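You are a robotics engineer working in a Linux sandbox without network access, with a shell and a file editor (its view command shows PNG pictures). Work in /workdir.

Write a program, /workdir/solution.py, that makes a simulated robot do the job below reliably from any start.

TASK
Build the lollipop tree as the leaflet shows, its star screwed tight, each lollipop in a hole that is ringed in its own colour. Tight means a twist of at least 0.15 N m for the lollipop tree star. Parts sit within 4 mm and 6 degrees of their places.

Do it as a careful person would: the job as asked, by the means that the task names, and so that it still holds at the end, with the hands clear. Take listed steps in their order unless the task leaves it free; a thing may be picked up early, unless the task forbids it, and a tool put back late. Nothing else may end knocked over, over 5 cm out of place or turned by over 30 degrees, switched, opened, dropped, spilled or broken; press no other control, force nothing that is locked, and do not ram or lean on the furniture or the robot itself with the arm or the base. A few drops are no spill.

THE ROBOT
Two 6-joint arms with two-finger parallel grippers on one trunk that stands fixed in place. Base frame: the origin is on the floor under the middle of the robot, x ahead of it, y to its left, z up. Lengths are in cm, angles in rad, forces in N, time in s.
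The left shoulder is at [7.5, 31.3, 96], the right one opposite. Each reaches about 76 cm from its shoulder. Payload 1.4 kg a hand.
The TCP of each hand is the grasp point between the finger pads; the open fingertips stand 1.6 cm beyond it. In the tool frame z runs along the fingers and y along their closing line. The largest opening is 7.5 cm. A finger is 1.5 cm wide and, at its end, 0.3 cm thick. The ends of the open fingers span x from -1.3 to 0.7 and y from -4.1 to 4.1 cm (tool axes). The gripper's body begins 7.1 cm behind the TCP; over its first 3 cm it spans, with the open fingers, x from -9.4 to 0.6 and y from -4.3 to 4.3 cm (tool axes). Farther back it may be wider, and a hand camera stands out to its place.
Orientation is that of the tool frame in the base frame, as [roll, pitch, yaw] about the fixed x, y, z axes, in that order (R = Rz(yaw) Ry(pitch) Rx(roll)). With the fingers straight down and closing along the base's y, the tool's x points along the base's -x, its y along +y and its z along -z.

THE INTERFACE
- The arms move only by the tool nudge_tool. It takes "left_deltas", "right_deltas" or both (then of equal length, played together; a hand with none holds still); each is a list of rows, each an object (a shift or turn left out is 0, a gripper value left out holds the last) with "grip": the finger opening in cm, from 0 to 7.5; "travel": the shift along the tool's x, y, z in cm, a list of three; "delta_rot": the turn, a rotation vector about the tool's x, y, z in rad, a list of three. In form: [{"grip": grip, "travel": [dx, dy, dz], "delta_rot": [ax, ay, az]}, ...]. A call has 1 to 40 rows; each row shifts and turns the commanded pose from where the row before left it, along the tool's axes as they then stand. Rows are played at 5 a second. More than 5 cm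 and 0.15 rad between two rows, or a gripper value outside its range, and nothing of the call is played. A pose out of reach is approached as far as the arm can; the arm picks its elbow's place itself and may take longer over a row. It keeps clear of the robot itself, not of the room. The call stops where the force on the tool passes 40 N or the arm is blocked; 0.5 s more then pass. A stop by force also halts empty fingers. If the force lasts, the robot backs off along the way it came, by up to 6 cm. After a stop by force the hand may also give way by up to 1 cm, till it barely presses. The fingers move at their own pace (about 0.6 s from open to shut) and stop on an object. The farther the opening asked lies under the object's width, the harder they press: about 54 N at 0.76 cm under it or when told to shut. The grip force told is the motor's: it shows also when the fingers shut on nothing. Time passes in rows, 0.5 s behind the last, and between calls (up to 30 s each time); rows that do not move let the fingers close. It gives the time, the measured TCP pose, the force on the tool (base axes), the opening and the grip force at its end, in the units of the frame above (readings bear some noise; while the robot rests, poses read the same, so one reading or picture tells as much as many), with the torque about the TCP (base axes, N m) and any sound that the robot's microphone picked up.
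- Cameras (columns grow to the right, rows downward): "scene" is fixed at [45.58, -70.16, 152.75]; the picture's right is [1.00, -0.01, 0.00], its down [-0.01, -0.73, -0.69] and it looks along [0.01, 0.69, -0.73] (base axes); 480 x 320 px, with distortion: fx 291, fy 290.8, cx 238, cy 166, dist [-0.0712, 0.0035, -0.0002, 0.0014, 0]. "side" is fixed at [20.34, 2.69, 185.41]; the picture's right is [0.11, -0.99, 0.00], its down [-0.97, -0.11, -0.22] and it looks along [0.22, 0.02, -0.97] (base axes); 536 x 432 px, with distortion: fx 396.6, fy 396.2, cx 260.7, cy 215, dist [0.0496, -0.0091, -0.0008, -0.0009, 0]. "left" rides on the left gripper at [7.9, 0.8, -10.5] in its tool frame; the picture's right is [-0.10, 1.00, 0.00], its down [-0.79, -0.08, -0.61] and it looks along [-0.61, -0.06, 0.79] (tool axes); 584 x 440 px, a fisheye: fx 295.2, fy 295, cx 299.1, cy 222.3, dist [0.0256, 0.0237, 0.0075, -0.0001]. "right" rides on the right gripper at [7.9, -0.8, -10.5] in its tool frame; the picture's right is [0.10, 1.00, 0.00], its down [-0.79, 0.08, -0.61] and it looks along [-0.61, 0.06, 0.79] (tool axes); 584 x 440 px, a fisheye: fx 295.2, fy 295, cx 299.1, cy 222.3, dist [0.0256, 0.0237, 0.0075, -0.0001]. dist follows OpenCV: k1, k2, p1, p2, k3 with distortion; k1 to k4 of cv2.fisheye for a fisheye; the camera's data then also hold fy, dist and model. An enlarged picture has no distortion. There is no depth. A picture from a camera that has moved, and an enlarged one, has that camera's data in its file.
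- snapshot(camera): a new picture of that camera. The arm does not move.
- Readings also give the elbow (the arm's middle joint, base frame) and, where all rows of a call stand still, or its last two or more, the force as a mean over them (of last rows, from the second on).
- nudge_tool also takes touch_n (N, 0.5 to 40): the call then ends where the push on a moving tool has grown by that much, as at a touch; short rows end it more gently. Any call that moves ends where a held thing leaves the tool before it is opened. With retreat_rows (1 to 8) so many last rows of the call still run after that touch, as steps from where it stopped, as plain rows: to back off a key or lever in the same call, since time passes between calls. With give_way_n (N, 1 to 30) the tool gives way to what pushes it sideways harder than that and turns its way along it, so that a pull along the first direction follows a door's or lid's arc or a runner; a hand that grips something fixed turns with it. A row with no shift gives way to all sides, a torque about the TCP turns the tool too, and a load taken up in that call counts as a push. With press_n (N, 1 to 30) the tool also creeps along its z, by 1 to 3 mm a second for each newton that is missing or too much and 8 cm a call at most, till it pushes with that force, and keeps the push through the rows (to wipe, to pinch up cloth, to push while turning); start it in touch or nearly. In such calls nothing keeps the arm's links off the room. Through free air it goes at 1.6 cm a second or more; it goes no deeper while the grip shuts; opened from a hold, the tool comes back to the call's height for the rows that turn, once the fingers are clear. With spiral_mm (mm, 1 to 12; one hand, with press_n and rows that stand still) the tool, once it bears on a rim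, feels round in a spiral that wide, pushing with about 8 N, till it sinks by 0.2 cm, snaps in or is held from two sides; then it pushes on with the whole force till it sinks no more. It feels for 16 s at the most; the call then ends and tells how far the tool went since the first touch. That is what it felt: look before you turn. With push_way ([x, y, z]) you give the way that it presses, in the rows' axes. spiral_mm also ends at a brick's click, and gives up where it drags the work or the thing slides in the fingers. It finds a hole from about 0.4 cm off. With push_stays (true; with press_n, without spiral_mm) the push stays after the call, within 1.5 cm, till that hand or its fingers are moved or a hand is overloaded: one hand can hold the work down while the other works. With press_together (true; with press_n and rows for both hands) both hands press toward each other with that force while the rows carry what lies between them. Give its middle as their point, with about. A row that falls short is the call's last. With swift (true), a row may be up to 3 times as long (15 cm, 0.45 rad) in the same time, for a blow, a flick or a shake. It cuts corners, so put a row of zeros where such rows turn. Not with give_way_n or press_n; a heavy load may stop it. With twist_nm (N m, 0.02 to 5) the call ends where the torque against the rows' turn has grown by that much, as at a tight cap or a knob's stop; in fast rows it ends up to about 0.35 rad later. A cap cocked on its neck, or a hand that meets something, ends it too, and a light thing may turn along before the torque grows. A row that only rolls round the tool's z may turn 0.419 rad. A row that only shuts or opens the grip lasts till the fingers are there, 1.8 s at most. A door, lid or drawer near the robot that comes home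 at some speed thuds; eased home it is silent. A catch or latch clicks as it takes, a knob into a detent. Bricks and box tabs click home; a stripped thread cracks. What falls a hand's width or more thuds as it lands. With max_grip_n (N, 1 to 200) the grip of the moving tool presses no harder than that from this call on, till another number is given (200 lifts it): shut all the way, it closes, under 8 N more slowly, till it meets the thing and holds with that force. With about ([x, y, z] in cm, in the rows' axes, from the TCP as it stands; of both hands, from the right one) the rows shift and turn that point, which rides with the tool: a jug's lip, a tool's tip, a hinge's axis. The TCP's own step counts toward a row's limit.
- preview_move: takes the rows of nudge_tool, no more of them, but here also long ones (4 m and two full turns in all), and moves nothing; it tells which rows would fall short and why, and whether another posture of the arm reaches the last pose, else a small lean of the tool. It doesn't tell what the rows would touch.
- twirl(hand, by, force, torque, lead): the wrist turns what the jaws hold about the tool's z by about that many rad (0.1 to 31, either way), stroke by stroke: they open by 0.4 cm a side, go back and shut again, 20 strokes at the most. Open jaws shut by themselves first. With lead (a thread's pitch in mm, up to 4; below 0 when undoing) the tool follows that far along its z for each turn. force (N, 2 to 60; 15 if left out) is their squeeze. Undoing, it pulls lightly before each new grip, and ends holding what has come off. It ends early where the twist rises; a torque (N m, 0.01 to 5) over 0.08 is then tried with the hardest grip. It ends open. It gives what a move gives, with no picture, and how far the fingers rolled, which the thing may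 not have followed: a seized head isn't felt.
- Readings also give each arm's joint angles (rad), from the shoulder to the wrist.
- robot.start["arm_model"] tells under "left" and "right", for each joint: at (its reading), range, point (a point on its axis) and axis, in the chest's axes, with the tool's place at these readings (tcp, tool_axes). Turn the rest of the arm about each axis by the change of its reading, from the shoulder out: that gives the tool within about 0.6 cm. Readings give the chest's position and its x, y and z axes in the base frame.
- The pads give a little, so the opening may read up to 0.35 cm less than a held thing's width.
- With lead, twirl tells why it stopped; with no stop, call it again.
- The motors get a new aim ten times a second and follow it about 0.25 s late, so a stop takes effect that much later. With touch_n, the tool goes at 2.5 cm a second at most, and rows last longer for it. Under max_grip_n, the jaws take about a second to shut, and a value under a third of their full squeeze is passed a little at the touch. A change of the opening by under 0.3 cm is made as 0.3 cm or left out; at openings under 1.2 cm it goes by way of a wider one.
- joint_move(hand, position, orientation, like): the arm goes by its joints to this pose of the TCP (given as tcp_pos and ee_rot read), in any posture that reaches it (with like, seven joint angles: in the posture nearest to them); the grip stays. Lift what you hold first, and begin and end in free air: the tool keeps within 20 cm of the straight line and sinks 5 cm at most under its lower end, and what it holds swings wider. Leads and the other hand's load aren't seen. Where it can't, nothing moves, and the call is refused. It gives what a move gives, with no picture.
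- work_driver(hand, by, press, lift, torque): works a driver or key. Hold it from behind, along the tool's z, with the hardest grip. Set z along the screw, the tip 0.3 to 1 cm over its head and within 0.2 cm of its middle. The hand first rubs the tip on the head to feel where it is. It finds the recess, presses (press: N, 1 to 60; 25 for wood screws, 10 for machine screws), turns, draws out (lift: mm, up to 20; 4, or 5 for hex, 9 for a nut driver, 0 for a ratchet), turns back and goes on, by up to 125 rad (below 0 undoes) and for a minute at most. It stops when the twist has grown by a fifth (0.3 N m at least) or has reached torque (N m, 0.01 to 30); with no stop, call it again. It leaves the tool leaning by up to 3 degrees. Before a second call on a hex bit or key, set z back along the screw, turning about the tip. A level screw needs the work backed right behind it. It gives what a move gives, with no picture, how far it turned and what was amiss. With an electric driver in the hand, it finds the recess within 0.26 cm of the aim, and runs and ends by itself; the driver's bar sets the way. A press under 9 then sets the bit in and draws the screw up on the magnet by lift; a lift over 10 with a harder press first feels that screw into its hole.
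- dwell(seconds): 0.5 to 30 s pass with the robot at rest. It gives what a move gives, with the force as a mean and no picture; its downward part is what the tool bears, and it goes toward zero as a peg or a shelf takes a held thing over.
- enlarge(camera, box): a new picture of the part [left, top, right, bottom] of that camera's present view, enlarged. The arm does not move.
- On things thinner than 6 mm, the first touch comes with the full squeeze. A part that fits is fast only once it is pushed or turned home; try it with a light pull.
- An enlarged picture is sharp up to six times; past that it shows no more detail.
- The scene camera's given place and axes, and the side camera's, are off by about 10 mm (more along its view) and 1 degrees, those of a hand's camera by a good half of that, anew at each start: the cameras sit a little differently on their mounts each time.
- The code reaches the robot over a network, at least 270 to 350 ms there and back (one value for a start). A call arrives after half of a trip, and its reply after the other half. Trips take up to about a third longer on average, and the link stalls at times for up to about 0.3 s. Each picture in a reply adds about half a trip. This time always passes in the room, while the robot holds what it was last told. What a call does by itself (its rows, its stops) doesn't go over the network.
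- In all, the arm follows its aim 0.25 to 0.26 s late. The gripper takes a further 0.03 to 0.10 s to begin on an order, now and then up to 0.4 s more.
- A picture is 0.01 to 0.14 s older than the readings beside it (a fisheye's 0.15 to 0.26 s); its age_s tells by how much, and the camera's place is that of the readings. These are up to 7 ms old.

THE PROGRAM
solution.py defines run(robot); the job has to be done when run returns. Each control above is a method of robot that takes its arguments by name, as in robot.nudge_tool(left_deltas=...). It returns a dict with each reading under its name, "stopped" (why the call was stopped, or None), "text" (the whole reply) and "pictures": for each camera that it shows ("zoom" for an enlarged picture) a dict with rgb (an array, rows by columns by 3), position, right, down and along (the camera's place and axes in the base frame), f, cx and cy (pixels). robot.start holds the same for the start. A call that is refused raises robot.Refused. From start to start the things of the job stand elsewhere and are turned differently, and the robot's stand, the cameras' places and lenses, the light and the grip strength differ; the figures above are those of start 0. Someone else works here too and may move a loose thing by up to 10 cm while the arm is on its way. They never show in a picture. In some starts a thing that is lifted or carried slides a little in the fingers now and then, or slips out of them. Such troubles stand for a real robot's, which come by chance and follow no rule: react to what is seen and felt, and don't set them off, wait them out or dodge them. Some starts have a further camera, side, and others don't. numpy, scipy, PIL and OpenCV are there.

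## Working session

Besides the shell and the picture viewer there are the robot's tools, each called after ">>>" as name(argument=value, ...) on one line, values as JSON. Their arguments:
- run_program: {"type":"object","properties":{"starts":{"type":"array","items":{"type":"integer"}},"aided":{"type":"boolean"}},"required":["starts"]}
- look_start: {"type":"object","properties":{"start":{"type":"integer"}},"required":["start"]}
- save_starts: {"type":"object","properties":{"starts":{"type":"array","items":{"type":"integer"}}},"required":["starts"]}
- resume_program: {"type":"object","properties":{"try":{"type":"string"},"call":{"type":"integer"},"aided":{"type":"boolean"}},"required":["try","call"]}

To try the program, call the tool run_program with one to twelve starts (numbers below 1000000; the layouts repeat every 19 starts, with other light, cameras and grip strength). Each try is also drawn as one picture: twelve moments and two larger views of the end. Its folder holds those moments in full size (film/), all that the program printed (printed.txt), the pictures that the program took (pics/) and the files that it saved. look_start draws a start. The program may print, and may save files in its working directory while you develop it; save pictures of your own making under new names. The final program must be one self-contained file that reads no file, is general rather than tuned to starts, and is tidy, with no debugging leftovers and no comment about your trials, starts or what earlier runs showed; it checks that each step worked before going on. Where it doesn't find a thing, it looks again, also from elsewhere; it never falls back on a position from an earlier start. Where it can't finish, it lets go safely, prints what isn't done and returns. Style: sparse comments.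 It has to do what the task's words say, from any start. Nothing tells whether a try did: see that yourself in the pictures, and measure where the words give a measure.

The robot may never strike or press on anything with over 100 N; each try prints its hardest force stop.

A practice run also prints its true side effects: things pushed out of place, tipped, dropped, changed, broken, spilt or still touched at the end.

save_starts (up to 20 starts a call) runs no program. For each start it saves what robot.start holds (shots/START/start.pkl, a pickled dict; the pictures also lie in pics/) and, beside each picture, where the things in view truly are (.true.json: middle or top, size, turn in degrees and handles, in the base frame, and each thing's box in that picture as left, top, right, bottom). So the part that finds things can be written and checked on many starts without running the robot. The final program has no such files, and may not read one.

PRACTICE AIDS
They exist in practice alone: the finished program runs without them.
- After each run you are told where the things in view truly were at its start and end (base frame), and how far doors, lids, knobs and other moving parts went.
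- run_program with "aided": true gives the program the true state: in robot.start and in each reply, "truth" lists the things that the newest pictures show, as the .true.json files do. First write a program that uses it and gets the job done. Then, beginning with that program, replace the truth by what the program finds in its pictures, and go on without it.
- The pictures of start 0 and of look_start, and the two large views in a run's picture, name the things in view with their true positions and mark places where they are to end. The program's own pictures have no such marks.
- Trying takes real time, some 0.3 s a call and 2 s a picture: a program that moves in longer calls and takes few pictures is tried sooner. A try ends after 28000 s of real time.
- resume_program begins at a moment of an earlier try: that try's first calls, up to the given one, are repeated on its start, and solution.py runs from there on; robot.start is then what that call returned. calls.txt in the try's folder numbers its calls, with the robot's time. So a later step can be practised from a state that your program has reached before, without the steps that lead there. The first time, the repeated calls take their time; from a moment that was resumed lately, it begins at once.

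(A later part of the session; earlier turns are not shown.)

```bash
cd /workdir; cat dev/p3.py dev/p7.py
```

```text
# ---------------------------------------------------------------- arms

EMPTY = 0.1


class Arm:
    def __init__(self, robot, name):
        self.robot, self.name = robot, name
        start = robot.start
        model = start['arm_model'][name]
        self.shoulder = np.array([*model['point'][0][:2], model['point'][1][2]]) + start['chest position']
        self.side = np.sign(self.shoulder[1])
        self.rest = np.array([0.35 * self.side, -0.3, 1.8, 1.22, 0, 0])
        self.error, self.slack, self.motors = np.zeros(17), np.zeros(6), np.zeros(6)
        self.white = np.full(3, 190.0)
        self.load, self.hold, self.grasp, self.held_width = None, None, None, 0
        self.idle_twist = [0.1]
        self.read(start)
        self.aim = self.motors
        self.mount = inv(self.reading) @ camera_pose(start['pictures'][name])
        self.lens = View(self, start['pictures'][name])

    def read(self, reply):
        self.reading = pose(reply[self.name + '_tcp_pos'], Rotation.from_euler('xyz', reply[self.name + '_ee_rot']).as_matrix())
        told = np.delete(reply[self.name + '_joint angles'], 2) - [0, 0, 0, 0, PI / 2, 0]
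        before, self.motors = self.motors, self.read_joints(self.reading, told * [-self.side, 1, 1, 1, self.side, -self.side])
        self.slack = np.clip(self.slack + before - self.motors, -BACKLASH, BACKLASH)
        self.q = self.motors + self.slack
        self.width = reply[self.name + '_grip_width']
        self.force = np.array(reply[self.name + '_ft_force'])
        self.torque = np.array(reply[self.name + '_torque'])
        self.stopped = reply['stopped']
        if self.load:
            self.load.T = self.T @ inv(self.hold)

    def read_joints(self, T, q):
        """The joint angles near q that suit the finer reading of the tool's pose."""
        for _ in range(2):
            M = inv(pose(self.shoulder) @ links(q + 1e-5 * np.eye(7, 6, -1))[-1]) @ T
            miss = np.c_[at(M), 15 * rotvec(M)]
            J = (miss[0] - miss[1:]) / 1e-5
            q = q + np.linalg.solve(J @ J.T + 4 * np.eye(6), J @ miss[0])
        return q

    @property
    def root(self):
        return pose(self.shoulder) @ twist(np.r_[self.error[12:], 0])

    def links(self, q):
        return self.root @ np.array(links(q + self.error[:6]))

    def fk(self, q):
        return self.links(q)[-1]

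    def ik(self, T):
        return solve(inv(self.root) @ T) - self.error[:6]

    @property
    def T(self):
        return self.fk(self.q)

    @property
    def bias(self):
        """The shift from where the tool is to where it is told to be."""
        return pose(at(self.fk(self.aim)) - at(self.T))

    @property
    def eye(self):
        return self.mount @ twist(self.error[6:12])

    def gripper(self, width):
        return np.vstack([hand(width), [*carry(self.eye, [-1.3 * Z])[0], 2.2]])

    def body(self, q, width=None, load=None):
        """Spheres that fill the arm from the elbow on, and the room to spare between the hand and the arm itself."""
        upper, fore, wrist, yoke, tool = self.links(q)
        limb = np.concatenate([spheres(fore, beads((0, 0, 2), FORE, 5.5, 4.5, 6)), spheres(wrist, beads((0, 0, 0), (4, 0, 0), 4.5, 4, 2))], -2)
        gripper = spheres(tool, self.gripper(self.width if width is None else width))
        root = spheres(upper, beads((0, 0, -4), UPPER * Z, 7, 5, 6))
        apart = lambda a, b: (norm(a[..., None, :3] - b[..., None, :, :3]) - a[..., None, 3] - b[..., None, :, 3]).min((-1, -2))
        camera, bulk = gripper[..., -1:, :], spheres(tool, np.array([[0, 0, 0, 4], [-4.4, 0, -7, 5.5]]))
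        ahead = ((at(yoke) - self.shoulder) * axis(turn(Z, q[..., 0]), 0)).sum(-1)
        spare = np.min([apart(limb, camera) - 0.6, apart(root, np.concatenate([camera, bulk], -2)) - 3.5, ahead - 10], 0)
        parts = [limb, spheres(yoke, beads((-5, 0, 0), (-7.5, 0, 0), 4, 4, 2)), gripper]
        return np.concatenate(parts + ([] if load is None else [spheres(tool, load)]), -2), spare

    def rows(self, start, end, pace):
        """Joint angles and rows that lead the commanded pose straight through joint space."""
        fine = np.linspace(start, end, 25)
        T = links(fine)[-1]
        step = inv(T[:-1]) @ T[1:]
        cost = np.max([norm(at(step)) / 4.5, norm(rotvec(step)) / 0.135, np.abs(np.diff(fine, axis=0)).max(1) / 0.2], 0)
        cost = np.r_[0, np.cumsum(cost + 1e-9)] / pace
        share = np.interp(np.linspace(0, cost[-1], int(cost[-1]) + 2), cost, np.linspace(0, 1, 25))
        q = start + share[:, None] * (end - start)
        T = links(q)[-1]
        return [(a, {'travel': at(s).tolist(), 'delta_rot': rotvec(s).tolist()}) for a, s in zip(q[1:], inv(T[:-1]) @ T[1:])]

    def play(self, path, pace=1.0, width=None, preview=False, **options):
        """Follows a path of joint angles at a pace for each leg; False if the robot stopped on the way."""
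        steps = [s for a, b, p in zip([self.aim, *path], path, np.broadcast_to(pace, len(path))) for s in self.rows(a, b, p)]
        if steps and width is not None and not self.load:
            steps[0][1]['grip'] = float(width)
        for k in range(0, len(steps), 40):
            aims, rows = zip(*steps[k:k + 40])
            order = {self.name + '_deltas': list(rows)}
            if preview and 'every row is in reach' not in self.robot.preview_move(**order)['text']:
                LOG('   preview', self.robot.last['text'][:300], self.aim, aims[-1])  #D
                return False
            self.read(self.robot.nudge_tool(**order, **options))
            if np.abs(aims[-1] - self.motors).max() > 0.15:
                self.stopped = self.stopped or 'astray'
            self.aim = self.motors if self.stopped else aims[-1]
            LOG('   stop', self.name, self.stopped[:140], at(self.T), self.force, self.width) if self.stopped else 0  #D
            if self.load and self.width < 0.55 * self.held_width:
                self.held_width = self.width
                raise Lost(self.load)
            if self.stopped:
                return False
        return True

    def slide(self, T, speed=4.0, **options):
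        """Leads the tool in straight lines to one pose or through several, at a speed in cm/s."""
        path = []
        for start, end in itertools.pairwise([self.fk(self.aim), *np.reshape(T, (-1, 4, 4))]):
            way, swing = at(end) - at(start), rotvec(end @ inv(start))
            share = np.linspace(0, 1, int(max(norm(way), 15 * norm(swing)) / (0.2 * speed)) + 2)[1:, None]
            path += list(self.ik(pose(at(start) + share * way) @ turn(share * swing) @ pose(R=start[:3, :3])))
        possible = [q for q in path if leeway(q) > -0.02]
        LOG('   cut', len(possible), len(path)) if len(possible) < len(path) else 0  #D
        if len(path) - len(possible) > max(1, 1.5 / (0.2 * speed)):
            raise Trouble(f'the {self.name} arm cannot go straight on')
        return self.play(possible, **options)

    def retreat(self, way):
        """Shifts the hand as far along the way as the arm allows."""
        path = self.ik(pose(np.linspace(0, 1, int(norm(way)) + 2)[1:, None] * way) @ self.fk(self.aim))
        path = list(itertools.takewhile(lambda q: leeway(q) > -0.05, path))
        if path:
            self.play(path)

    def shift_to(self, point):
        self.retreat(point - at(self.fk(self.aim)))

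    def back_off(self, distance):
        self.retreat(-distance * axis(self.T))

    def settle(self, T, point, within, tries=6):
        """Corrects the aim till a point of the tool is near its place in pose T; gives the offset between aim and T."""
        for _ in range(tries):
            off = (carry(T, [point]) - carry(self.T, [point]))[0]
            if norm(off * [1, 1, 0.6]) < within:
                break
            self.slide(pose(0.6 * off * min(1, 0.6 / norm(off))) @ self.fk(self.aim))
        return pose(at(self.fk(self.aim)) - at(T))

    def grip(self, width, force=200):
        self.read(self.robot.nudge_tool(**{self.name + '_deltas': [{'grip': float(width)}]}, max_grip_n=force))
        return self.width

    def snapshot(self):
        return View(self, self.robot.snapshot(camera=self.name)['pictures'][self.name])

    def zoom(self, points, margin=1.0):
        """An enlarged picture that holds the points with a margin around them."""
        c = carry(inv(self.T @ self.eye), np.reshape(points, (-1, 3)))
        px = self.lens.pixel(c)
        size = np.array(self.lens.rgb.shape[1::-1])
        half = np.clip(np.ptp(px, axis=0).max() / 2 + margin * self.lens.f[0] / norm(c).min(), 45, size[1] / 2 - 1)
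        middle = np.clip((px.min(0) + px.max(0)) / 2, half, size - half)
        box = np.r_[middle - half, middle + half].astype(int).tolist()
        reply = self.robot.enlarge(camera=self.name, box=box)
        return View(self, reply['pictures']['zoom'])


# ---------------------------------------------------------------- handling

SQUEEZE = {'lollipop': 200, 'trunk': 200, 'tier': 200, 'bead': 35, 'star': 35}
LEAN = {'lollipop': [PI / 2, 1.43, 1.43, 1.2, 0.95], 'trunk': [PI / 2], 'tier': [0], 'bead': [0, PI], 'star': [0, 1.79]}


class Hands(Planner):
    def sight(self, arm, thing, margin=2.2, more=np.zeros((0, 3))):
        return self.look(arm, np.r_[carry(thing.T, FILLING[thing.kind][:, :3]), more], margin)

    def screened(self, arm, thing):
        """Whether other things keep the arm's camera from seeing a lollipop."""
        points = thing.middle - np.outer([0, 5], axis(thing.T))
        return thing.kind == 'lollipop' and self.blindness(at(arm.T @ arm.eye)[None], points, thing)[0] > 0.8

    def side_view(self, arm, thing, eye, *details):
        """A picture of a thing from the other arm, which looks across the line of sight from an eye; or None."""
        other = self.other(arm)
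        q = self.lookouts(other, thing.middle, 22, 48)
        if not len(q):
            return None
        eyes = at(other.fk(q) @ other.eye)
        across = unit(np.cross(axis(thing.T), thing.middle - eye))
        shown = FILLING[thing.kind][slice(0, 9, 4) if thing.placed else slice(-5, None, 2), :3]
        hidden = self.blindness(eyes, carry(thing.T, shown), thing, arm.body(arm.q)[0])
        cost = 4 * hidden - 2 * np.abs(unit(eyes - thing.middle) @ across) + 0.03 * norm(eyes - thing.middle) + 0.15 * np.abs(q - other.q).max(1)
        view = self.sight(other, thing, *details) if self.reach(other, q[cost.argmin()], 7.5, polite=False) else None
        self.park(other)
        return view

    def spot(self, arm, thing, views, doubt=1.0):
        """Corrects a thing's pose from a new picture, which joins the views; False if it isn't there."""
        views.append(self.sight(arm, thing))
        pivot, sway = pose(MIDDLE[thing.kind] * Z), 0.1 if thing.holder else 0 if thing.upright else 0.04
        spread = doubt * np.array([0.25, 0.25, 0.25, 0.06, 0.06, 0.1 if SYMMETRY[thing.kind] < 5 else 1e-3])
        spread[3:] = 1e-3 if thing.kind == 'lollipop' else spread[3:]
        rolls = [0, 0.5, -0.5] if thing.kind == 'trunk' and len(views) == 1 else [0]
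        T, quality = locate(views, thing, thing.T @ turn(Z, rolls), spread, pivot, sway)
        if quality < 0.4:
            views[:] = [self.sight(arm, thing)]
            shifts = carry(frame(0 * Z, thing.middle - at(views[0].T)), circle(7, 0.8))
            turned = thing.T @ turn(Z, np.arange(0.4, PI, 0.4)) if thing.kind == 'star' else []
            T, quality = locate(views, thing, [T, *pose(shifts) @ thing.T, *turned], spread, pivot, sway)
        LOG('   spot', thing.name, at(T) - at(thing.T), np.degrees(rotvec(T @ inv(thing.T))), 'q', quality); SHOT(views[-1], 'spot', (thing.pieces, T))  #D
        coloured = thing.kind == 'lollipop' and Thing(thing.kind, T, thing.colour).showing(views[-1:])
        seen = quality > (0.22 if coloured else 0.35) and angle(axis(T), axis(thing.T)) < 0.45
        if seen:
            thing.T = T
        return seen or thing.placed and self.screened(arm, thing)

    def check_hold(self, arm, view=None, more=()):
        """Measures with either camera how the load sits in the hand; False if that stays in doubt."""
        thing = arm.load
        view = view or self.sight(arm, thing)
        # A hand's own camera looks along a stick that it holds, and may have the ball behind the fingers.
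        along = view.arm is arm and arm.grasp.zone == 'stick' and not more
        if along and axis(inv(arm.hold))[0] < -0.6:
            return False
        expected, pivot = thing.T, arm.hold @ pose(arm.grasp.point)
        spread = np.array([0.2, 0.1, 0.2, 0.08, 0.15, 0.08]) * (1 if view.arm is arm else [1.5, 3, 1.5, 1, 1, 1])
        spread[3:] = 1e-3 if arm.grasp.zone == 'ball' else spread[3:]
        T, quality = locate([view], thing, [expected], spread, pivot, 0 if along else 0.15, more)
        if quality <= 0.4:
            wide = self.sight(view.arm, thing, 5.5)
            swings = [0] if arm.grasp.zone == 'ball' else np.arange(-5, 6) * 0.22
            slid = pose(0.8 * np.array([Z, -Z, axis(T), -axis(T)])) @ expected
            other, better = locate([wide], thing, [*expected @ pivot @ turn(Y, swings) @ inv(pivot), *slid], spread, pivot, 0 if along else 0.6, more)
            if better > max(quality + 0.05, 0.45):
                T, quality, view = other, better, wide
        LOG('   hold', thing.name, view.arm.name, at(inv(arm.T) @ T), axis(inv(arm.T) @ T), 'moved', at(inv(arm.T) @ T) - at(inv(arm.hold)), np.degrees(angle(axis(T), axis(expected))), 'q', quality); SHOT(view, 'hold', (thing.pieces, T))  #D
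        if quality > 0.22:
            thing.T, arm.hold = T, inv(T) @ arm.T
        elif more:
            raise Lost(thing)
        return quality > 0.4

    def examine(self, arm, view):
        """Checks the hold with the help of the other camera, which looks from the side."""
        side = self.side_view(arm, arm.load, at(view.T), 4)
        SHOT(side, 'side', (arm.load.pieces, arm.load.T)) if side else 0  #D
        return bool(side) and self.check_hold(arm, view, [side])

    def take(self, arm, thing, grasp, G, opening, views):
        """Closes the hand, which stands back from the grasp, on the thing."""
        near = G @ pose(-2.5 * Z)
        roomy = self.clearance(arm, arm.ik(thing.T @ near), 4, [thing]) > 0.4
        arm.slide(arm.bias @ thing.T @ near, 6, width=max(opening, 4 * roomy))
        if not self.spot(arm, thing, views, 0.5) and not thing.holder:
            arm.back_off(BACK - 2.5)
            return False
        bias = arm.settle(thing.T @ near, grasp.point, 0.15, 3)
        arm.grip(opening)
        goal = thing.T @ G @ pose(0.2 * Z * (grasp.zone == 'stick' and not thing.upright and not thing.holder))
        arm.slide(bias @ goal, 3)
        if at(inv(goal) @ arm.T)[2] < -0.8:
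            # A finger has landed on something.
            if thing.placed or thing.holder:
                arm.back_off(BACK)
                return False
            asides = goal @ pose(0.45 * np.array([Y, -Y]))
            aside = asides[self.clearance(arm, arm.ik(asides), opening, [thing]).argmax()]
            LOG('   sidestep', at(inv(goal) @ arm.T), at(inv(goal) @ aside))  #D
            arm.slide(bias @ np.array([goal @ pose(-2.5 * Z), aside @ pose(-2.5 * Z), aside]), 3)
        arm.settle(goal, grasp.point, 0.12, 2)
        LOG('   take', arm.name, grasp.zone, 'off', at(inv(thing.T @ G) @ arm.T), np.degrees(rotvec(inv(thing.T @ G) @ arm.T)))  #D
        return self.close(arm, thing, grasp, G, opening)

    def close(self, arm, thing, grasp, G, opening):
        hold = G @ pose(at(inv(thing.T @ G) @ arm.T) * [1, 0, 1])
        width = arm.grip(0, SQUEEZE[thing.kind])
        LOG('   width', width, grasp.width, arm.robot.last[arm.name + '_finger_force'])  #D
        if not max(grasp.width - 0.45, EMPTY) < width < grasp.width + 0.35:
            arm.grip(max(opening, width + 0.4))
            arm.back_off(BACK)
            return False
        if thing.holder:
            thing.holder.load = None
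        thing.holder, arm.load, arm.grasp, arm.hold, arm.held_width = arm, thing, grasp, hold, width
        return True

    def let_go(self, arm, spare, back=5.0):
        if arm.load:
            arm.load.holder, arm.load = None, None
        arm.grip(max(arm.width + spare, 1.3))
        arm.back_off(back)

    def lift(self, arm):
        """Raises the load; a stick that binds in its hole is eased out, or else let go."""
        thing, start = arm.load, at(arm.T)
        # The shoulder's friction is taken up first, or the wrist would run ahead and wedge the stick.
        arm.play([arm.aim - [0, 0.012, 0, 0, 0, 0]])
        aim = at(arm.fk(arm.aim)) - 0.5 * Z
        for _ in range(8):
            arm.shift_to(aim + 4 * Z)
            LOG('   lifted', at(arm.T) - start, at(arm.bias)) if axis(thing.T)[2] > 0.9 else 0  #D
            if at(arm.bias)[2] < 1.6:
                return
            astray = unit((at(arm.T) - start) * [1, 1, 0])
            for sway in 0 * Z, -astray, *carry(frame(0 * Z, Z, astray), circle(3, 0.7)):
                arm.shift_to(aim + sway + 2.6 * Z)
                LOG('   bound', at(arm.T) - start, at(arm.bias), arm.force)  #D
                if at(arm.bias)[2] < 1.1:
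                    break
        arm.shift_to(aim + (at(arm.T) - start) * Z)
        self.let_go(arm, 1.2)
        raise Lost(thing)

    def pick(self, thing, outlook):
        """Takes a thing and lifts it, unless it stands on the tree."""
        for arm in self.arms:
            if arm.load:
                self.set_aside(arm)
        for _ in range(4):
            cost, arm, grasp, G, opening = self.best_pick(thing, outlook)
            if cost >= NEVER:
                raise Trouble(f'the {thing.name} is out of reach')
            LOG('pick', thing.name, cost, arm.name, grasp.zone, at(thing.T), 'axis in tool', axis(inv(G)), opening, arm.robot.clock)  #D
            self.park(self.other(arm))
            planned, views = thing.T @ G, []
            if not self.reach(arm, arm.ik(planned @ pose(-BACK * Z)), 5.0):
                thing.failures.append(planned)
                continue
            if not self.spot(arm, thing, views):
                thing.failures.append(planned)
                if thing.placed:
                    continue
                raise Lost(thing)
            if not differ(planned, thing.T @ G, 0.5, 0.1):
                thing.failures.append(planned)
                if self.take(arm, thing, grasp, G, opening, views):
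                    if not thing.placed:
                        self.lift(arm)
                        self.check_hold(arm)
                    return
                if thing.placed:
                    break
        raise Trouble(f'the {thing.name} was missed')

    def hand_over(self, giver, q, grasp, G):
        thing, taker = giver.load, self.other(giver)
        LOG('hand over', thing.name, 'to', taker.name, grasp.zone, 'axis in tool', axis(inv(G)), at(giver.fk(q)), giver.robot.clock)  #D
        self.park(taker)
        self.go(giver, q)
        own = self.sight(giver, thing)
        self.check_hold(giver, own)
        planned = thing.T @ G
        if not self.reach(taker, taker.ik(planned @ pose(-BACK * Z)), 5.0, polite=False):
            return False
        views = [self.sight(taker, thing)]
        self.check_hold(giver, views[0], [own])
        if differ(planned, thing.T @ G, 1.3, 0.2) or not self.take(taker, thing, grasp, G, grasp.width + 1.6, views):
            return False
        self.let_go(giver, 1.2)
        self.check_hold(taker, more=[self.sight(giver, thing)])
        self.park(giver)
        return True

    def set_aside(self, arm, outlook=None):
        """Lays the load on a free part of the mat, if an outlook is given where it is best taken up again."""
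        thing, count = arm.load, 12000
        corner, filling = np.r_[self.mat_size - 4.5, 0], FILLING[thing.kind]
        rolls = self.random.choice(spins(SYMMETRY[thing.kind]), count)
        P = turn(Z, self.random.uniform(-PI, PI, count)) @ turn(X, self.random.choice(LEAN[thing.kind], count)) @ rolls
        lowest = (carry(P, filling[:, :3])[..., 2] - filling[:, 3]).min(1)
        height = self.random.choice([0, 0, 0, 0.5, 1.2], count)
        P = self.mat @ pose(self.random.uniform(-corner, corner, (count, 3)) + (0.15 + height - lowest)[:, None] * Z) @ P
        possible = (strain(arm.ik(P @ arm.hold)) < 2) & (axis(P @ arm.hold)[:, 2] < -0.2)
        P, height = P[possible], height[possible]
        balls = spheres(P, filling)
        room = np.minimum(gaps(balls, [s for s in self.solids() if s not in self.fixtures[:2]]).min(1),
                          (self.mat_size - np.abs(carry(inv(self.mat), balls[..., :3])[..., :2])).min((1, 2)) - 1)
        stages = [(0 * Z, back, arm.width + 1) for back in (0, 2.5, 5)] + [(4 * Z, 0, arm.width)]
        fall = (at(P)[:, 2] - self.floor - 1.6).clip(0) if thing.kind == 'lollipop' else 2 * height
        cost = self.trial(arm, P @ arm.hold, stages, [thing], 0.3) + pinch(room / 3) + 0.02 * norm(at(P) - at(thing.T)) + 4 * fall
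        best = np.argsort(cost)[:min(8, (cost < NEVER).sum())]
        for k in best if outlook else ():
            cost[k] += min(self.best_pick(Thing(thing.kind, P[k], thing.colour), outlook)[0], 50)
        self.park(self.other(arm))
        for k in sorted(best, key=cost.__getitem__):
            LOG('set aside', thing.name, at(P[k]), axis(P[k]), cost[k])  #D
            if self.reach(arm, arm.ik(pose(4 * Z) @ P[k] @ arm.hold)):
                arm.slide(arm.bias @ P[k] @ arm.hold, 3)
                thing.failures = []
                self.let_go(arm, 1.0)
                if fall[k] > 0.5:
                    raise Lost(thing)
                return
        raise Trouble(f'there is no room for the {thing.name}')

    def best_setting(self, arm, place):
        """Cost and tool pose for setting the load in its place as it is held."""
        T, cost = (a[0, :, 0] for a in self.settings(arm, arm.load, [arm.hold], arm.width, [place]))
        cost = cost + 0.1 * np.nan_to_num(np.abs(arm.ik(T) - arm.q).max(-1))
        poor = arm.grasp.zone == 'ball' and (blind(arm.hold) or at(inv(arm.hold))[2] > 1.35)
        return cost.min() + 20 * poor, T[np.argmin(cost)]

    def bring(self, thing, place, outlook):
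        """Gets the thing into a hand that can set it in its place; gives the tool's pose there."""
        least, misses = min(cost.min() for cost in outlook.values()), 0
        for step in range(9):
            if not thing.holder:
                self.pick(thing, outlook)
            arm = thing.holder
            cost, T = self.best_setting(arm, place)
            LOG('setting', cost, arm.grasp.finish, 'least', least)  #D
            if 1.5 * cost + arm.grasp.finish < least + 7 + 2 * (step - misses):
                return T
            meeting = self.best_meeting(arm, outlook, least + REGRASP)
            if not meeting:
                self.set_aside(arm, outlook)
            elif not self.hand_over(arm, *meeting):
                LOG('TROUBLE hand-over missed')  #D
                misses += 1
                if misses == 3:
                    raise Lost(thing)
        raise Trouble(f'the {thing.name} cannot be turned the right way')
```

```bash
cd /workdir; for r in 058_start5 058_start10; do echo == $r; grep -E " pick | lifted | bound " runs/$r/log.txt | sed 's/  */ /g' | cut -c1-110; done; cat runs/058_start10/printed.txt
```

```text
== 058_start5
117 pick trunk 8.66 left body [56.8 40.26 76.12] axis in tool [-0.87 0. 0.5 ] 4.6 169.3
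167 pick tier 1.05 left hub [30.05 44.36 75.64] axis in tool [-0.34 0. -0.94] 4.9 257.3
179 lifted [-0.21 -0.12 3.33] [0.28 0.16 0.42]
195 pick bead 2.3 left side [33.25 -9.55 75.62] axis in tool [-0.17 0. -0.98] 4.4 310.7
206 lifted [ 0.05 -0.05 3.51] [ 0.01 -0.02 0.45]
218 pick star 0.71 left plate [ 33.77 -19.58 75.65] axis in tool [-0.77 0. -0.64] 2.72 352.1
229 lifted [-0.15 -0.03 3.35] [ 0.02 -0.25 0.71]
470 pick red lollipop 2.51 left ball [48.62 45.66 82.99] axis in tool [-0.13 -0.64 -0.75] 4.22 877.2
484 lifted [0.04 0.04 3.48] [ 0.06 -0.04 0.44]
508 pick purple lollipop 13.42 right stick [ 56.56 -29.31 76.96] axis in tool [-0.97 0. 0.26] 1.18 949.0
579 pick orange lollipop 10.93 right ball [42.17 33.23 83.12] axis in tool [-0.94 0. -0.34] 4.22 1076.6
592 lifted [-0.17 -0.31 0.28] [0.13 0.44 3.8 ]
593 bound [-0.17 -0.34 0.18] [0.13 0.46 2.5 ] [-3.4 -6.6 -2.3]
594 bound [0.07 0.05 0.26] [0.36 0.95 2.43] [ -8.4 -14.1 2.1]
595 bound [-0.42 -0.53 0.29] [0.05 0.04 2.39] [-0.7 -0.2 -4.4]
596 bound [-0.26 -0.26 1.03] [0.92 0.4 1.65] [ -9.2 -13.7 1.1]
597 bound [-0.4 -0.16 1.11] [-0. 0.88 1.58] [-2.6 -4.6 1.2]
598 lifted [-0.37 -0.18 2.48] [0.33 0.31 1.6 ]
599 bound [-0.13 0.26 2.96] [ 0.09 -0.14 -0.27] [ -8.8 -13.3 1.5]
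600 lifted [-0.22 0.1 2.96] [0.18 0.02 1.13]
679 pick blue lollipop 7.09 left ball [41.02 47.84 76.86] axis in tool [-0.77 0. -0.64] 4.22 1257.2
682 pick blue lollipop 6.66 left ball [40.44 47.76 76.91] axis in tool [-0.77 0. -0.64] 4.22 1264.6
732 pick green lollipop 4.97 right ball [ 32.36 -33.11 77.03] axis in tool [-0.62 0.26 -0.74] 4.22 1361.4
735 pick green lollipop 5.27 right ball [ 32.39 -33.73 76.85] axis in tool [-0.49 0.64 -0.59] 4.22 1372.8
774 pick green lollipop 7.08 right stick [ 42.93 -27.5 77.07] axis in tool [-1. 0. 0.] 1.98 1452.6
822 pick blue lollipop 7.56 left stick [38.14 31.87 76.95] axis in tool [-1. 0. 0.] 1.98 1545.2
865 pick orange lollipop 7.41 right stick [ 45.27 -30.68 77.17] axis in tool [ 0.97 0. -0.26] 1.98 1630.1
915 pick purple lollipop 10.23 left stick [58.74 28.98 76.07] axis in tool [-0.87 0. 0.5 ] 1.98 1722.7
918 pick purple lollipop 7.83 left stick [58.78 29.05 76.14] axis in tool [-0.97 0. 0.26] 1.98 1729.3
930 pick purple lollipop 8.04 left stick [58.94 29.05 76.31] axis in tool [-0.71 0. 0.71] 1.98 1749.9
987 pick red lollipop 7.65 left stick [63.56 32.33 76.1 ] axis in tool [-1. 0. 0.] 1.98 1856.5
1036 pick pink lollipop 2.08 left ball [51.52 -8.84 83.16] axis in tool [-0.15 -0.5 -0.85] 4.22 1951.8
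1050 lifted [-0.06 -0.01 3.58] [0.16 0.14 0.7 ]
1065 pick pink lollipop 1.91 right ball [ 44.91 -15.66 83.19] axis in tool [-0.15 0.5 -0.85] 4.22 2006.1
1070 pick pink lollipop 1.91 right ball [ 44.65 -16.16 83.22] axis in tool [-0.15 0.5 -0.85] 4.22 2015.1
1082 lifted [-0.1 0.06 3.57] [0.27 0.04 0.32]
1096 pick pink lollipop 1.94 right ball [45. -9.43 83.11] axis in tool [-0.15 -0.5 -0.85] 4.22 2058.2
1100 pick pink lollipop 1.94 right ball [44.44 -9.75 82.61] axis in tool [-0.15 -0.5 -0.85] 4.22 2066.9
1112 lifted [0.04 0.1 3.58] [ 0.12 -0.03 0.3 ]
1127 pick pink lollipop 10.98 left ball [45.22 54.15 76.11] axis in tool [-0.98 0. 0.17] 4.22 2112.3
1228 pick red lollipop 4.8 left ball [50.66 9.57 83.73] axis in tool [-0.15 -0.5 -0.85] 3.42 2325.5
== 058_start10
117 pick trunk 0.59 left shaft [35.56 21.99 76.62] axis in tool [-0.5 0. -0.87] 2.98 174.6
130 lifted [-0.1 0.02 3.39] [ 0.21 -0. 0.41]
159 pick tier 1.06 left hub [35.89 45.1 74.87] axis in tool [-0.34 0. -0.94] 4.9 279.6
172 lifted [-0.14 -0.08 3.47] [0.26 0.21 0.58]
187 pick bead 2.52 right side [ 28.38 -16.35 74.9 ] axis in tool [-0.34 0. -0.94] 4.4 332.7
199 lifted [-0.02 0.06 3.57] [0.04 0.15 0.17]
212 pick star 6.4 right hub [ 36.87 -41.26 76.54] axis in tool [ 1. 0. -0.] 4.25 379.8
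483 pick red lollipop 9.66 left stick [51.33 19.7 76.25] axis in tool [-0.97 0. 0.26] 1.18 928.5
534 pick purple lollipop 10.06 left ball [38.38 36.08 76.18] axis in tool [-0.77 0. -0.64] 4.22 1031.2
574 pick orange lollipop 2.06 right ball [ 46.98 -22.93 82.36] axis in tool [-0. 0.26 -0.97] 4.22 1112.4
588 lifted [-0.64 -0.35 0.52] [0.79 0.26 3.5 ]
589 bound [ 0.1 -0.13 2.73] [ 0.04 0.04 -0.11] [1.9 0.4 0.7]
590 lifted [-0.09 -0.14 3.56] [0.23 0.04 0.46]
647 pick blue lollipop 1.84 left ball [40.71 20.29 82.54] axis in tool [-0. -0.26 -0.97] 4.22 1248.2
661 lifted [-0.93 0.33 0.26] [ 0.89 -0.22 3.48]
662 bound [0.07 0.18 2.42] [-0.11 -0.06 -0.09] [-0.1 0.5 1.4]
663 lifted [-0.19 0.21 3.23] [ 0.15 -0.1 0.5 ]
697 pick green lollipop 1.92 right ball [ 46.73 -35.06 82.41] axis in tool [-0. 0.26 -0.97] 4.22 1336.5
701 pick green lollipop 1.91 right ball [ 46.06 -34.98 82.34] axis in tool [-0. 0.26 -0.97] 4.22 1343.4
712 lifted [-0.38 -0.23 0.81] [0.58 0.17 3.08]
713 bound [ 0.18 -0.19 2.42] [0.01 0.13 0.07] [ 4.2 -0.5 0.6]
714 lifted [-0.02 -0.14 3.5 ] [0.21 0.08 0.39]
732 pick green lollipop 12.74 right ball [ 43.93 -43.23 75.36] axis in tool [-0.85 0.5 0.15] 4.22 1398.7
783 pick green lollipop 6.39 right stick [ 23.76 -35.85 76.44] axis in tool [ 1. 0. -0.] 1.98 1494.6
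831 pick blue lollipop 6.99 left stick [30.76 30.65 76.23] axis in tool [ 1. 0. -0.] 1.98 1590.5
835 pick blue lollipop 6.81 left stick [29.48 30.61 76.24] axis in tool [ 1. 0. -0.] 1.98 1595.9
883 pick orange lollipop 7.06 left stick [23.62 34.54 76.33] axis in tool [ 1. 0. -0.] 1.98 1683.8
889 pick orange lollipop 7.05 left stick [22.45 34.58 76.33] axis in tool [0.97 0. 0.26] 1.98 1693.0
938 pick purple lollipop 2.15 right ball [ 46.87 -29. 82.41] axis in tool [-0.15 -0.5 -0.85] 4.22 1782.0
942 pick purple lollipop 2.15 right ball [ 46.06 -28.62 81.9 ] axis in tool [-0.15 -0.5 -0.85] 4.22 1788.8
956 lifted [-1.68 -0.16 0.37] [1.89 0.14 3.42]
957 bound [-1.71 -0.18 0.28] [1.91 0.16 2.11] [ 1.7 -0.7 -5. ]
958 bound [-1.62 -0.25 0.36] [2.81 0.32 2.03] [-10.7 -1.1 -3.8]
959 bound [-1.89 -0.3 1.41] [1.4 0.21 0.98] [ 1.1 1.1 -0.5]
960 lifted [-1.69 -0.27 2.26] [1.89 0.24 1.53]
998 pick red lollipop 10.29 left ball [45.02 42.83 76.14] axis in tool [-0.49 0.64 -0.59] 3.42 1886.8
1004 pick red lollipop 13.97 left stick [43.66 42.95 75.74] axis in tool [ 0.97 0. -0.26] 1.18 1900.0
1051 pick pink lollipop 1.73 left ball [48. 32.21 82.42] axis in tool [-0.17 -0.26 -0.95] 4.22 1992.0
1057 pick pink lollipop 1.73 left ball [46.7 32.61 82.16] axis in tool [-0.17 -0.26 -0.95] 4.22 2005.5
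1071 lifted [0.05 0.02 3.69] [0.27 0.1 0.19]
1086 pick pink lollipop 1.65 right ball [ 40.06 -16.99 82.4 ] axis in tool [-0.17 0.26 -0.95] 4.22 2053.5
1104 pick pink lollipop 1.73 right ball [ 46.68 -16.92 82.4 ] axis in tool [-0.17 0.26 -0.95] 4.22 2083.0
1120 pick pink lollipop 1.65 right ball [ 43.69 -16.83 82.3 ] axis in tool [-0.17 0.26 -0.95] 4.22 2110.2
1132 lifted [-0.53 -0.2 0.69] [0.56 0.37 2.99]
1133 bound [-0.43 -0.18 0.63] [0.46 0.36 1.65] [ 1.4 0.8 -5.1]
1134 bound [-0.18 -0.05 1.79] [1.15 0.58 0.49] [-5.6 -1.8 -0.3]
1135 lifted [-0.06 -0.01 3.54] [0.08 0.19 0.15]
1152 pick pink lollipop 1.6 right ball [ 36.61 -17. 82.56] axis in tool [-0.17 -0.26 -0.95] 4.22 2166.7
1166 lifted [-0.05 0. 3.58] [-0.06 0.27 0.31]
1181 pick pink lollipop 13.46 right stick [ 50.71 -43.47 75.33] axis in tool [-0.87 0. 0.5 ] 1.98 2219.2
The lollipop tree is built.
```

```bash
cd /workdir; cat tl.py; grep -n "kept(\|painted(\|colours(" dev/p*.py | cut -c1-170; ls -la --time-style=full-iso runs/058_start5/{solution.py,survey.pkl,log.txt,at1492.pkl} runs/058_start10/log.txt runs/057_start*/{solution.py,log.txt} 2>/dev/null | cut -c30-
```

```text
import os,glob,sys;os.environ['OFF']='1';exec(open('lib.py').read())
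from PIL import Image
BX={0:48,1:43,2:53,3:48,4:48,5:43,6:38,7:48,8:38,9:43,10:38,11:43,13:48,14:48,15:48,16:43,17:43,18:43}
def nominal(s): s%=19;return np.array([BX[s],{2:-3}.get(s,7 if s in(1,3,5,6,7,14,17,18) else 2),77.2])
def tdir(x):
    t,y=np.radians([x['tilt'],x['yaw']]);return np.array([np.sin(t)*np.cos(y),np.sin(t)*np.sin(y),np.cos(t)])
SETS=[0,1,2,5,9,10,11,14,17]
def ortho(vs,z,xs,ys,img=lambda v:v.smooth):
    P=np.stack([*np.meshgrid(xs,ys,indexing='ij'),np.full((len(xs),len(ys)),z)],-1)
    L=[]
    for a in {v.arm for v in vs}:
        own=[v for v in vs if v.arm is a]
        free=ndimage.binary_erosion(np.max([v.rgb.mean(-1) for v in own],0)>.5*a.white.mean(),iterations=3).astype(np.float32)
        for v in own:
            px=v.project(P);o=v.sample(img(v),px);o[(v.sample(free,px)<.99)|(v.ray(px)[...,2]>-.5)]=np.nan;L.append(o)
    return np.array(L)
def draw(v,pieces,T,im=None,reach=.1,s=1):
    if im is None: im=cv2.resize(v.rgb,None,fx=s,fy=s)
    p,n,px,w=edges(v,pieces,T,reach)
    for a,b in zip(v.project(carry(T,p)),w):
        cv2.circle(im,tuple(int(round((c+.5)*s-.5)) for c in a),1,(0,255,0) if b>.25 else (255,0,0),-1)
    return im
def mont(ims,n,name='a.png',size=None):
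    if size: ims=[cv2.resize(i,size,interpolation=cv2.INTER_AREA) for i in ims]
    ims=list(ims)+[np.zeros_like(ims[0])]*(-len(ims)%n)
    Image.fromarray(np.vstack([np.hstack(ims[k:k+n]) for k in range(0,len(ims),n)])).save(name)
def tri(vs,pxs):
    D=[v.ray(np.array(p,float)) for v,p in zip(vs,pxs)];M=[np.eye(3)-np.outer(d,d) for d in D]
    return np.linalg.solve(sum(M),sum(m@at(v.T) for m,v in zip(M,vs)))
def getset(s):
    A,V,tr,T=LOAD(f'cal/cal{s}.pkl');vs=[v for t,v in V if t!='tips']
    for v in vs:v.place()
    return A,vs,tr,T,T@pose(-nominal(s)-[.7,0,0])
def check(things,tr,W):
    tr=list(tr)
    for t in things:
        if t is None: print('  MISSING');continue
        T=inv(W)@t.T;c=at(T)+axis(T)*{'lollipop':-3.1,'trunk':6.4,'tier':1.55,'bead':1.3,'star':2.7}[t.kind]
        m=[x for x in tr if t.name.split()[0] in x['name'] and norm(c-x['centre'])<4]
        e=c-m[0]['centre'] if m else None;tl=np.degrees(angle(axis(T),Z))
        if m: tr.remove(m[0])
        if e is None or norm(e)>.8 or abs(tl-m[0]['tilt'])>8 or getattr(t,'quality',1)<.35: print('  ',t.name,c,'err',e,'tilt',round(tl),m and m[0]['tilt'],'q',round(getattr(t,'quality',1),2),getattr(t,'n',''))
    print('  unmatched',[(x['name'],x['centre']) for x in tr])
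import warnings;warnings.filterwarnings('ignore')
ALL=[s for s in range(19) if os.path.exists(f'sv/{s}.pkl')]
def getsv(s):
    t,tr=LOAD(f'sv/{s}.pkl');return t,tr,t.base@pose(-nominal(s)-[.7,0,0])
PAL=np.array([(220,30,30),(255,140,0),(0,180,0),(30,60,255),(140,50,200),(255,150,200),(0,200,200),(255,255,0),(170,120,50),(220,190,140),(255,255,255),(90,110,130),(140,140,140),(30,30,30),(90,50,10),(0,0,0)],np.uint8)
def crop(v,p,r,im=None,n=200):
    E=frame(at(v.T),p-at(v.T),axis(v.T,0));d=norm(p-at(v.T));g=np.linspace(-r,r,n)
    px=v.project(carry(E,np.stack([*np.meshgrid(g,g),np.full((n,n),d)],-1)))
    return v.sample(v.rgb if im is None else im,px)
def nearest(vs,p,k):
    ok=[v for v in vs if v.sample(unhidden(v),v.project(p[None]))[0]>.5 and (p-at(v.T))@axis(v.T)>0]
    return sorted(ok,key=lambda v:norm(at(v.T)-p))[:k]
def tpos(tr,W,name): return [carry(W,[x['centre']])[0] for x in tr if name in x['name']]

def getst(s):
    t,tr=LOAD(f'st/{s}.pkl');t.__class__=globals().get('Job',Turner);level=t.arms[0].shoulder[2]
    t.stand[0]=block((-30, -44, level - 16), (17.7, 44, level - 6))
    for y in t.things: y.failures=[];y.pieces=Thing(y.kind,y.T,y.colour if y.kind=='lollipop' else None).pieces
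    return t,tr
def desc(g):
    M=inv(g.G);a=axis(M);return f'{g.zone} sl{np.degrees(np.arctan2(-a[0],-a[2])):.0f} sk{np.degrees(np.arcsin(a[1])):.0f} h{carry(g.G,[g.point])[0,2]:.1f} d{g.point[2]}'
def paint(v,T,tag='',n=380,r=5.0,pc=None):
    im=v.rgb.copy();S=2;im=cv2.resize(im,None,fx=S,fy=S,interpolation=cv2.INTER_CUBIC)
    p,_,_=silhouette(v,[('x',GLOBE),('x',tube(STICK,-TIP,-NECK,24))],T)
    P=(v.project(carry(T,p))+.5)*S-.5
    for a in P: cv2.circle(im,tuple(int(round(c)) for c in a),2,(0,255,0),-1)
    lo,hi=P.min(0),P.max(0);c=(lo+hi)/2;h=max((hi-lo).max()/2*1.25,100)
    im=cv2.resize(cv2.getRectSubPix(im,(int(2*h),int(2*h)),tuple(c)),(n,n),interpolation=cv2.INTER_AREA)
    cv2.putText(im,tag,(4,16),0,.5,(255,255,0),1);return im
dev/p1.py:236:    def kept(self, key, make):
dev/p1.py:243:        return self.kept('smooth', lambda: cv2.GaussianBlur(self.rgb.astype(np.float32), (0, 0), 0.7) + 2)
dev/p1.py:249:        return self.kept('tone', lambda: np.log(self.smooth / self.arm.white) @ mix)
dev/p2a.py:26:def colours(view):
dev/p2a.py:32:    return view.kept('colours', nearest)
dev/p2a.py:35:def painted(view, colour):
dev/p2a.py:36:    return view.kept(colour, lambda: colours(view) == COLOURS.index(colour))
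dev/p2a.py:51:    return view.kept('unhidden', mask)
dev/p2c.py:39:    return view.kept('woodiness', grade)
dev/p2c.py:56:            counts[view.sample(colours(view), px).astype(int), near] += 1
dev/p2c.py:87:        score += view.sample(view.kept('ridge', ridge), shaft).mean(1) * np.minimum(2 * length, 1)
dev/p2c.py:88:        score += 0.3 * view.sample(painted(view, colour), view.project(ball + 1.8 * ways)) * (length > 0.75)
dev/p2c.py:95:        mask = ndimage.binary_fill_holes(cv2.morphologyEx(painted(view, colour), cv2.MORPH_CLOSE, np.ones((3, 3))) > 0)
dev/p2c.py:118:    return carry(view.T, view.kept('spots ' + colour, search))
dev/p2c.py:293:        near = sorted([v for v in views if v.sample(painted(v, 'pink'), v.project(carry(guesses[best], TIER_HOLES + 0.6 * X))).sum() > 1.5],
dev/p5.py:18:        image = vote[colours(view).astype(int)] * unhidden(view)
5570 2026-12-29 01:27:54.529335574 +0000 runs/057_start0/log.txt
4700 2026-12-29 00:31:46.297157015 +0000 runs/057_start0/solution.py
0481 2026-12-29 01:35:11.953335574 +0000 runs/057_start15/log.txt
4700 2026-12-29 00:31:46.023827779 +0000 runs/057_start15/solution.py
5339 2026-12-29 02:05:18.753335574 +0000 runs/057_start2/log.txt
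4700 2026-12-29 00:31:46.406253024 +0000 runs/057_start2/solution.py
4929 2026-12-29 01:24:41.013335574 +0000 runs/057_start7/log.txt
4700 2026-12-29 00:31:46.542117520 +0000 runs/057_start7/solution.py
6008 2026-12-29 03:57:07.049335574 +0000 runs/058_start10/log.txt
2889 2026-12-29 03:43:41.989335574 +0000 runs/058_start5/at1492.pkl
9465 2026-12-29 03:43:49.161335574 +0000 runs/058_start5/log.txt
7627 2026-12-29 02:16:10.757081319 +0000 runs/058_start5/solution.py
7297 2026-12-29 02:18:34.833335574 +0000 runs/058_start5/survey.pkl
```

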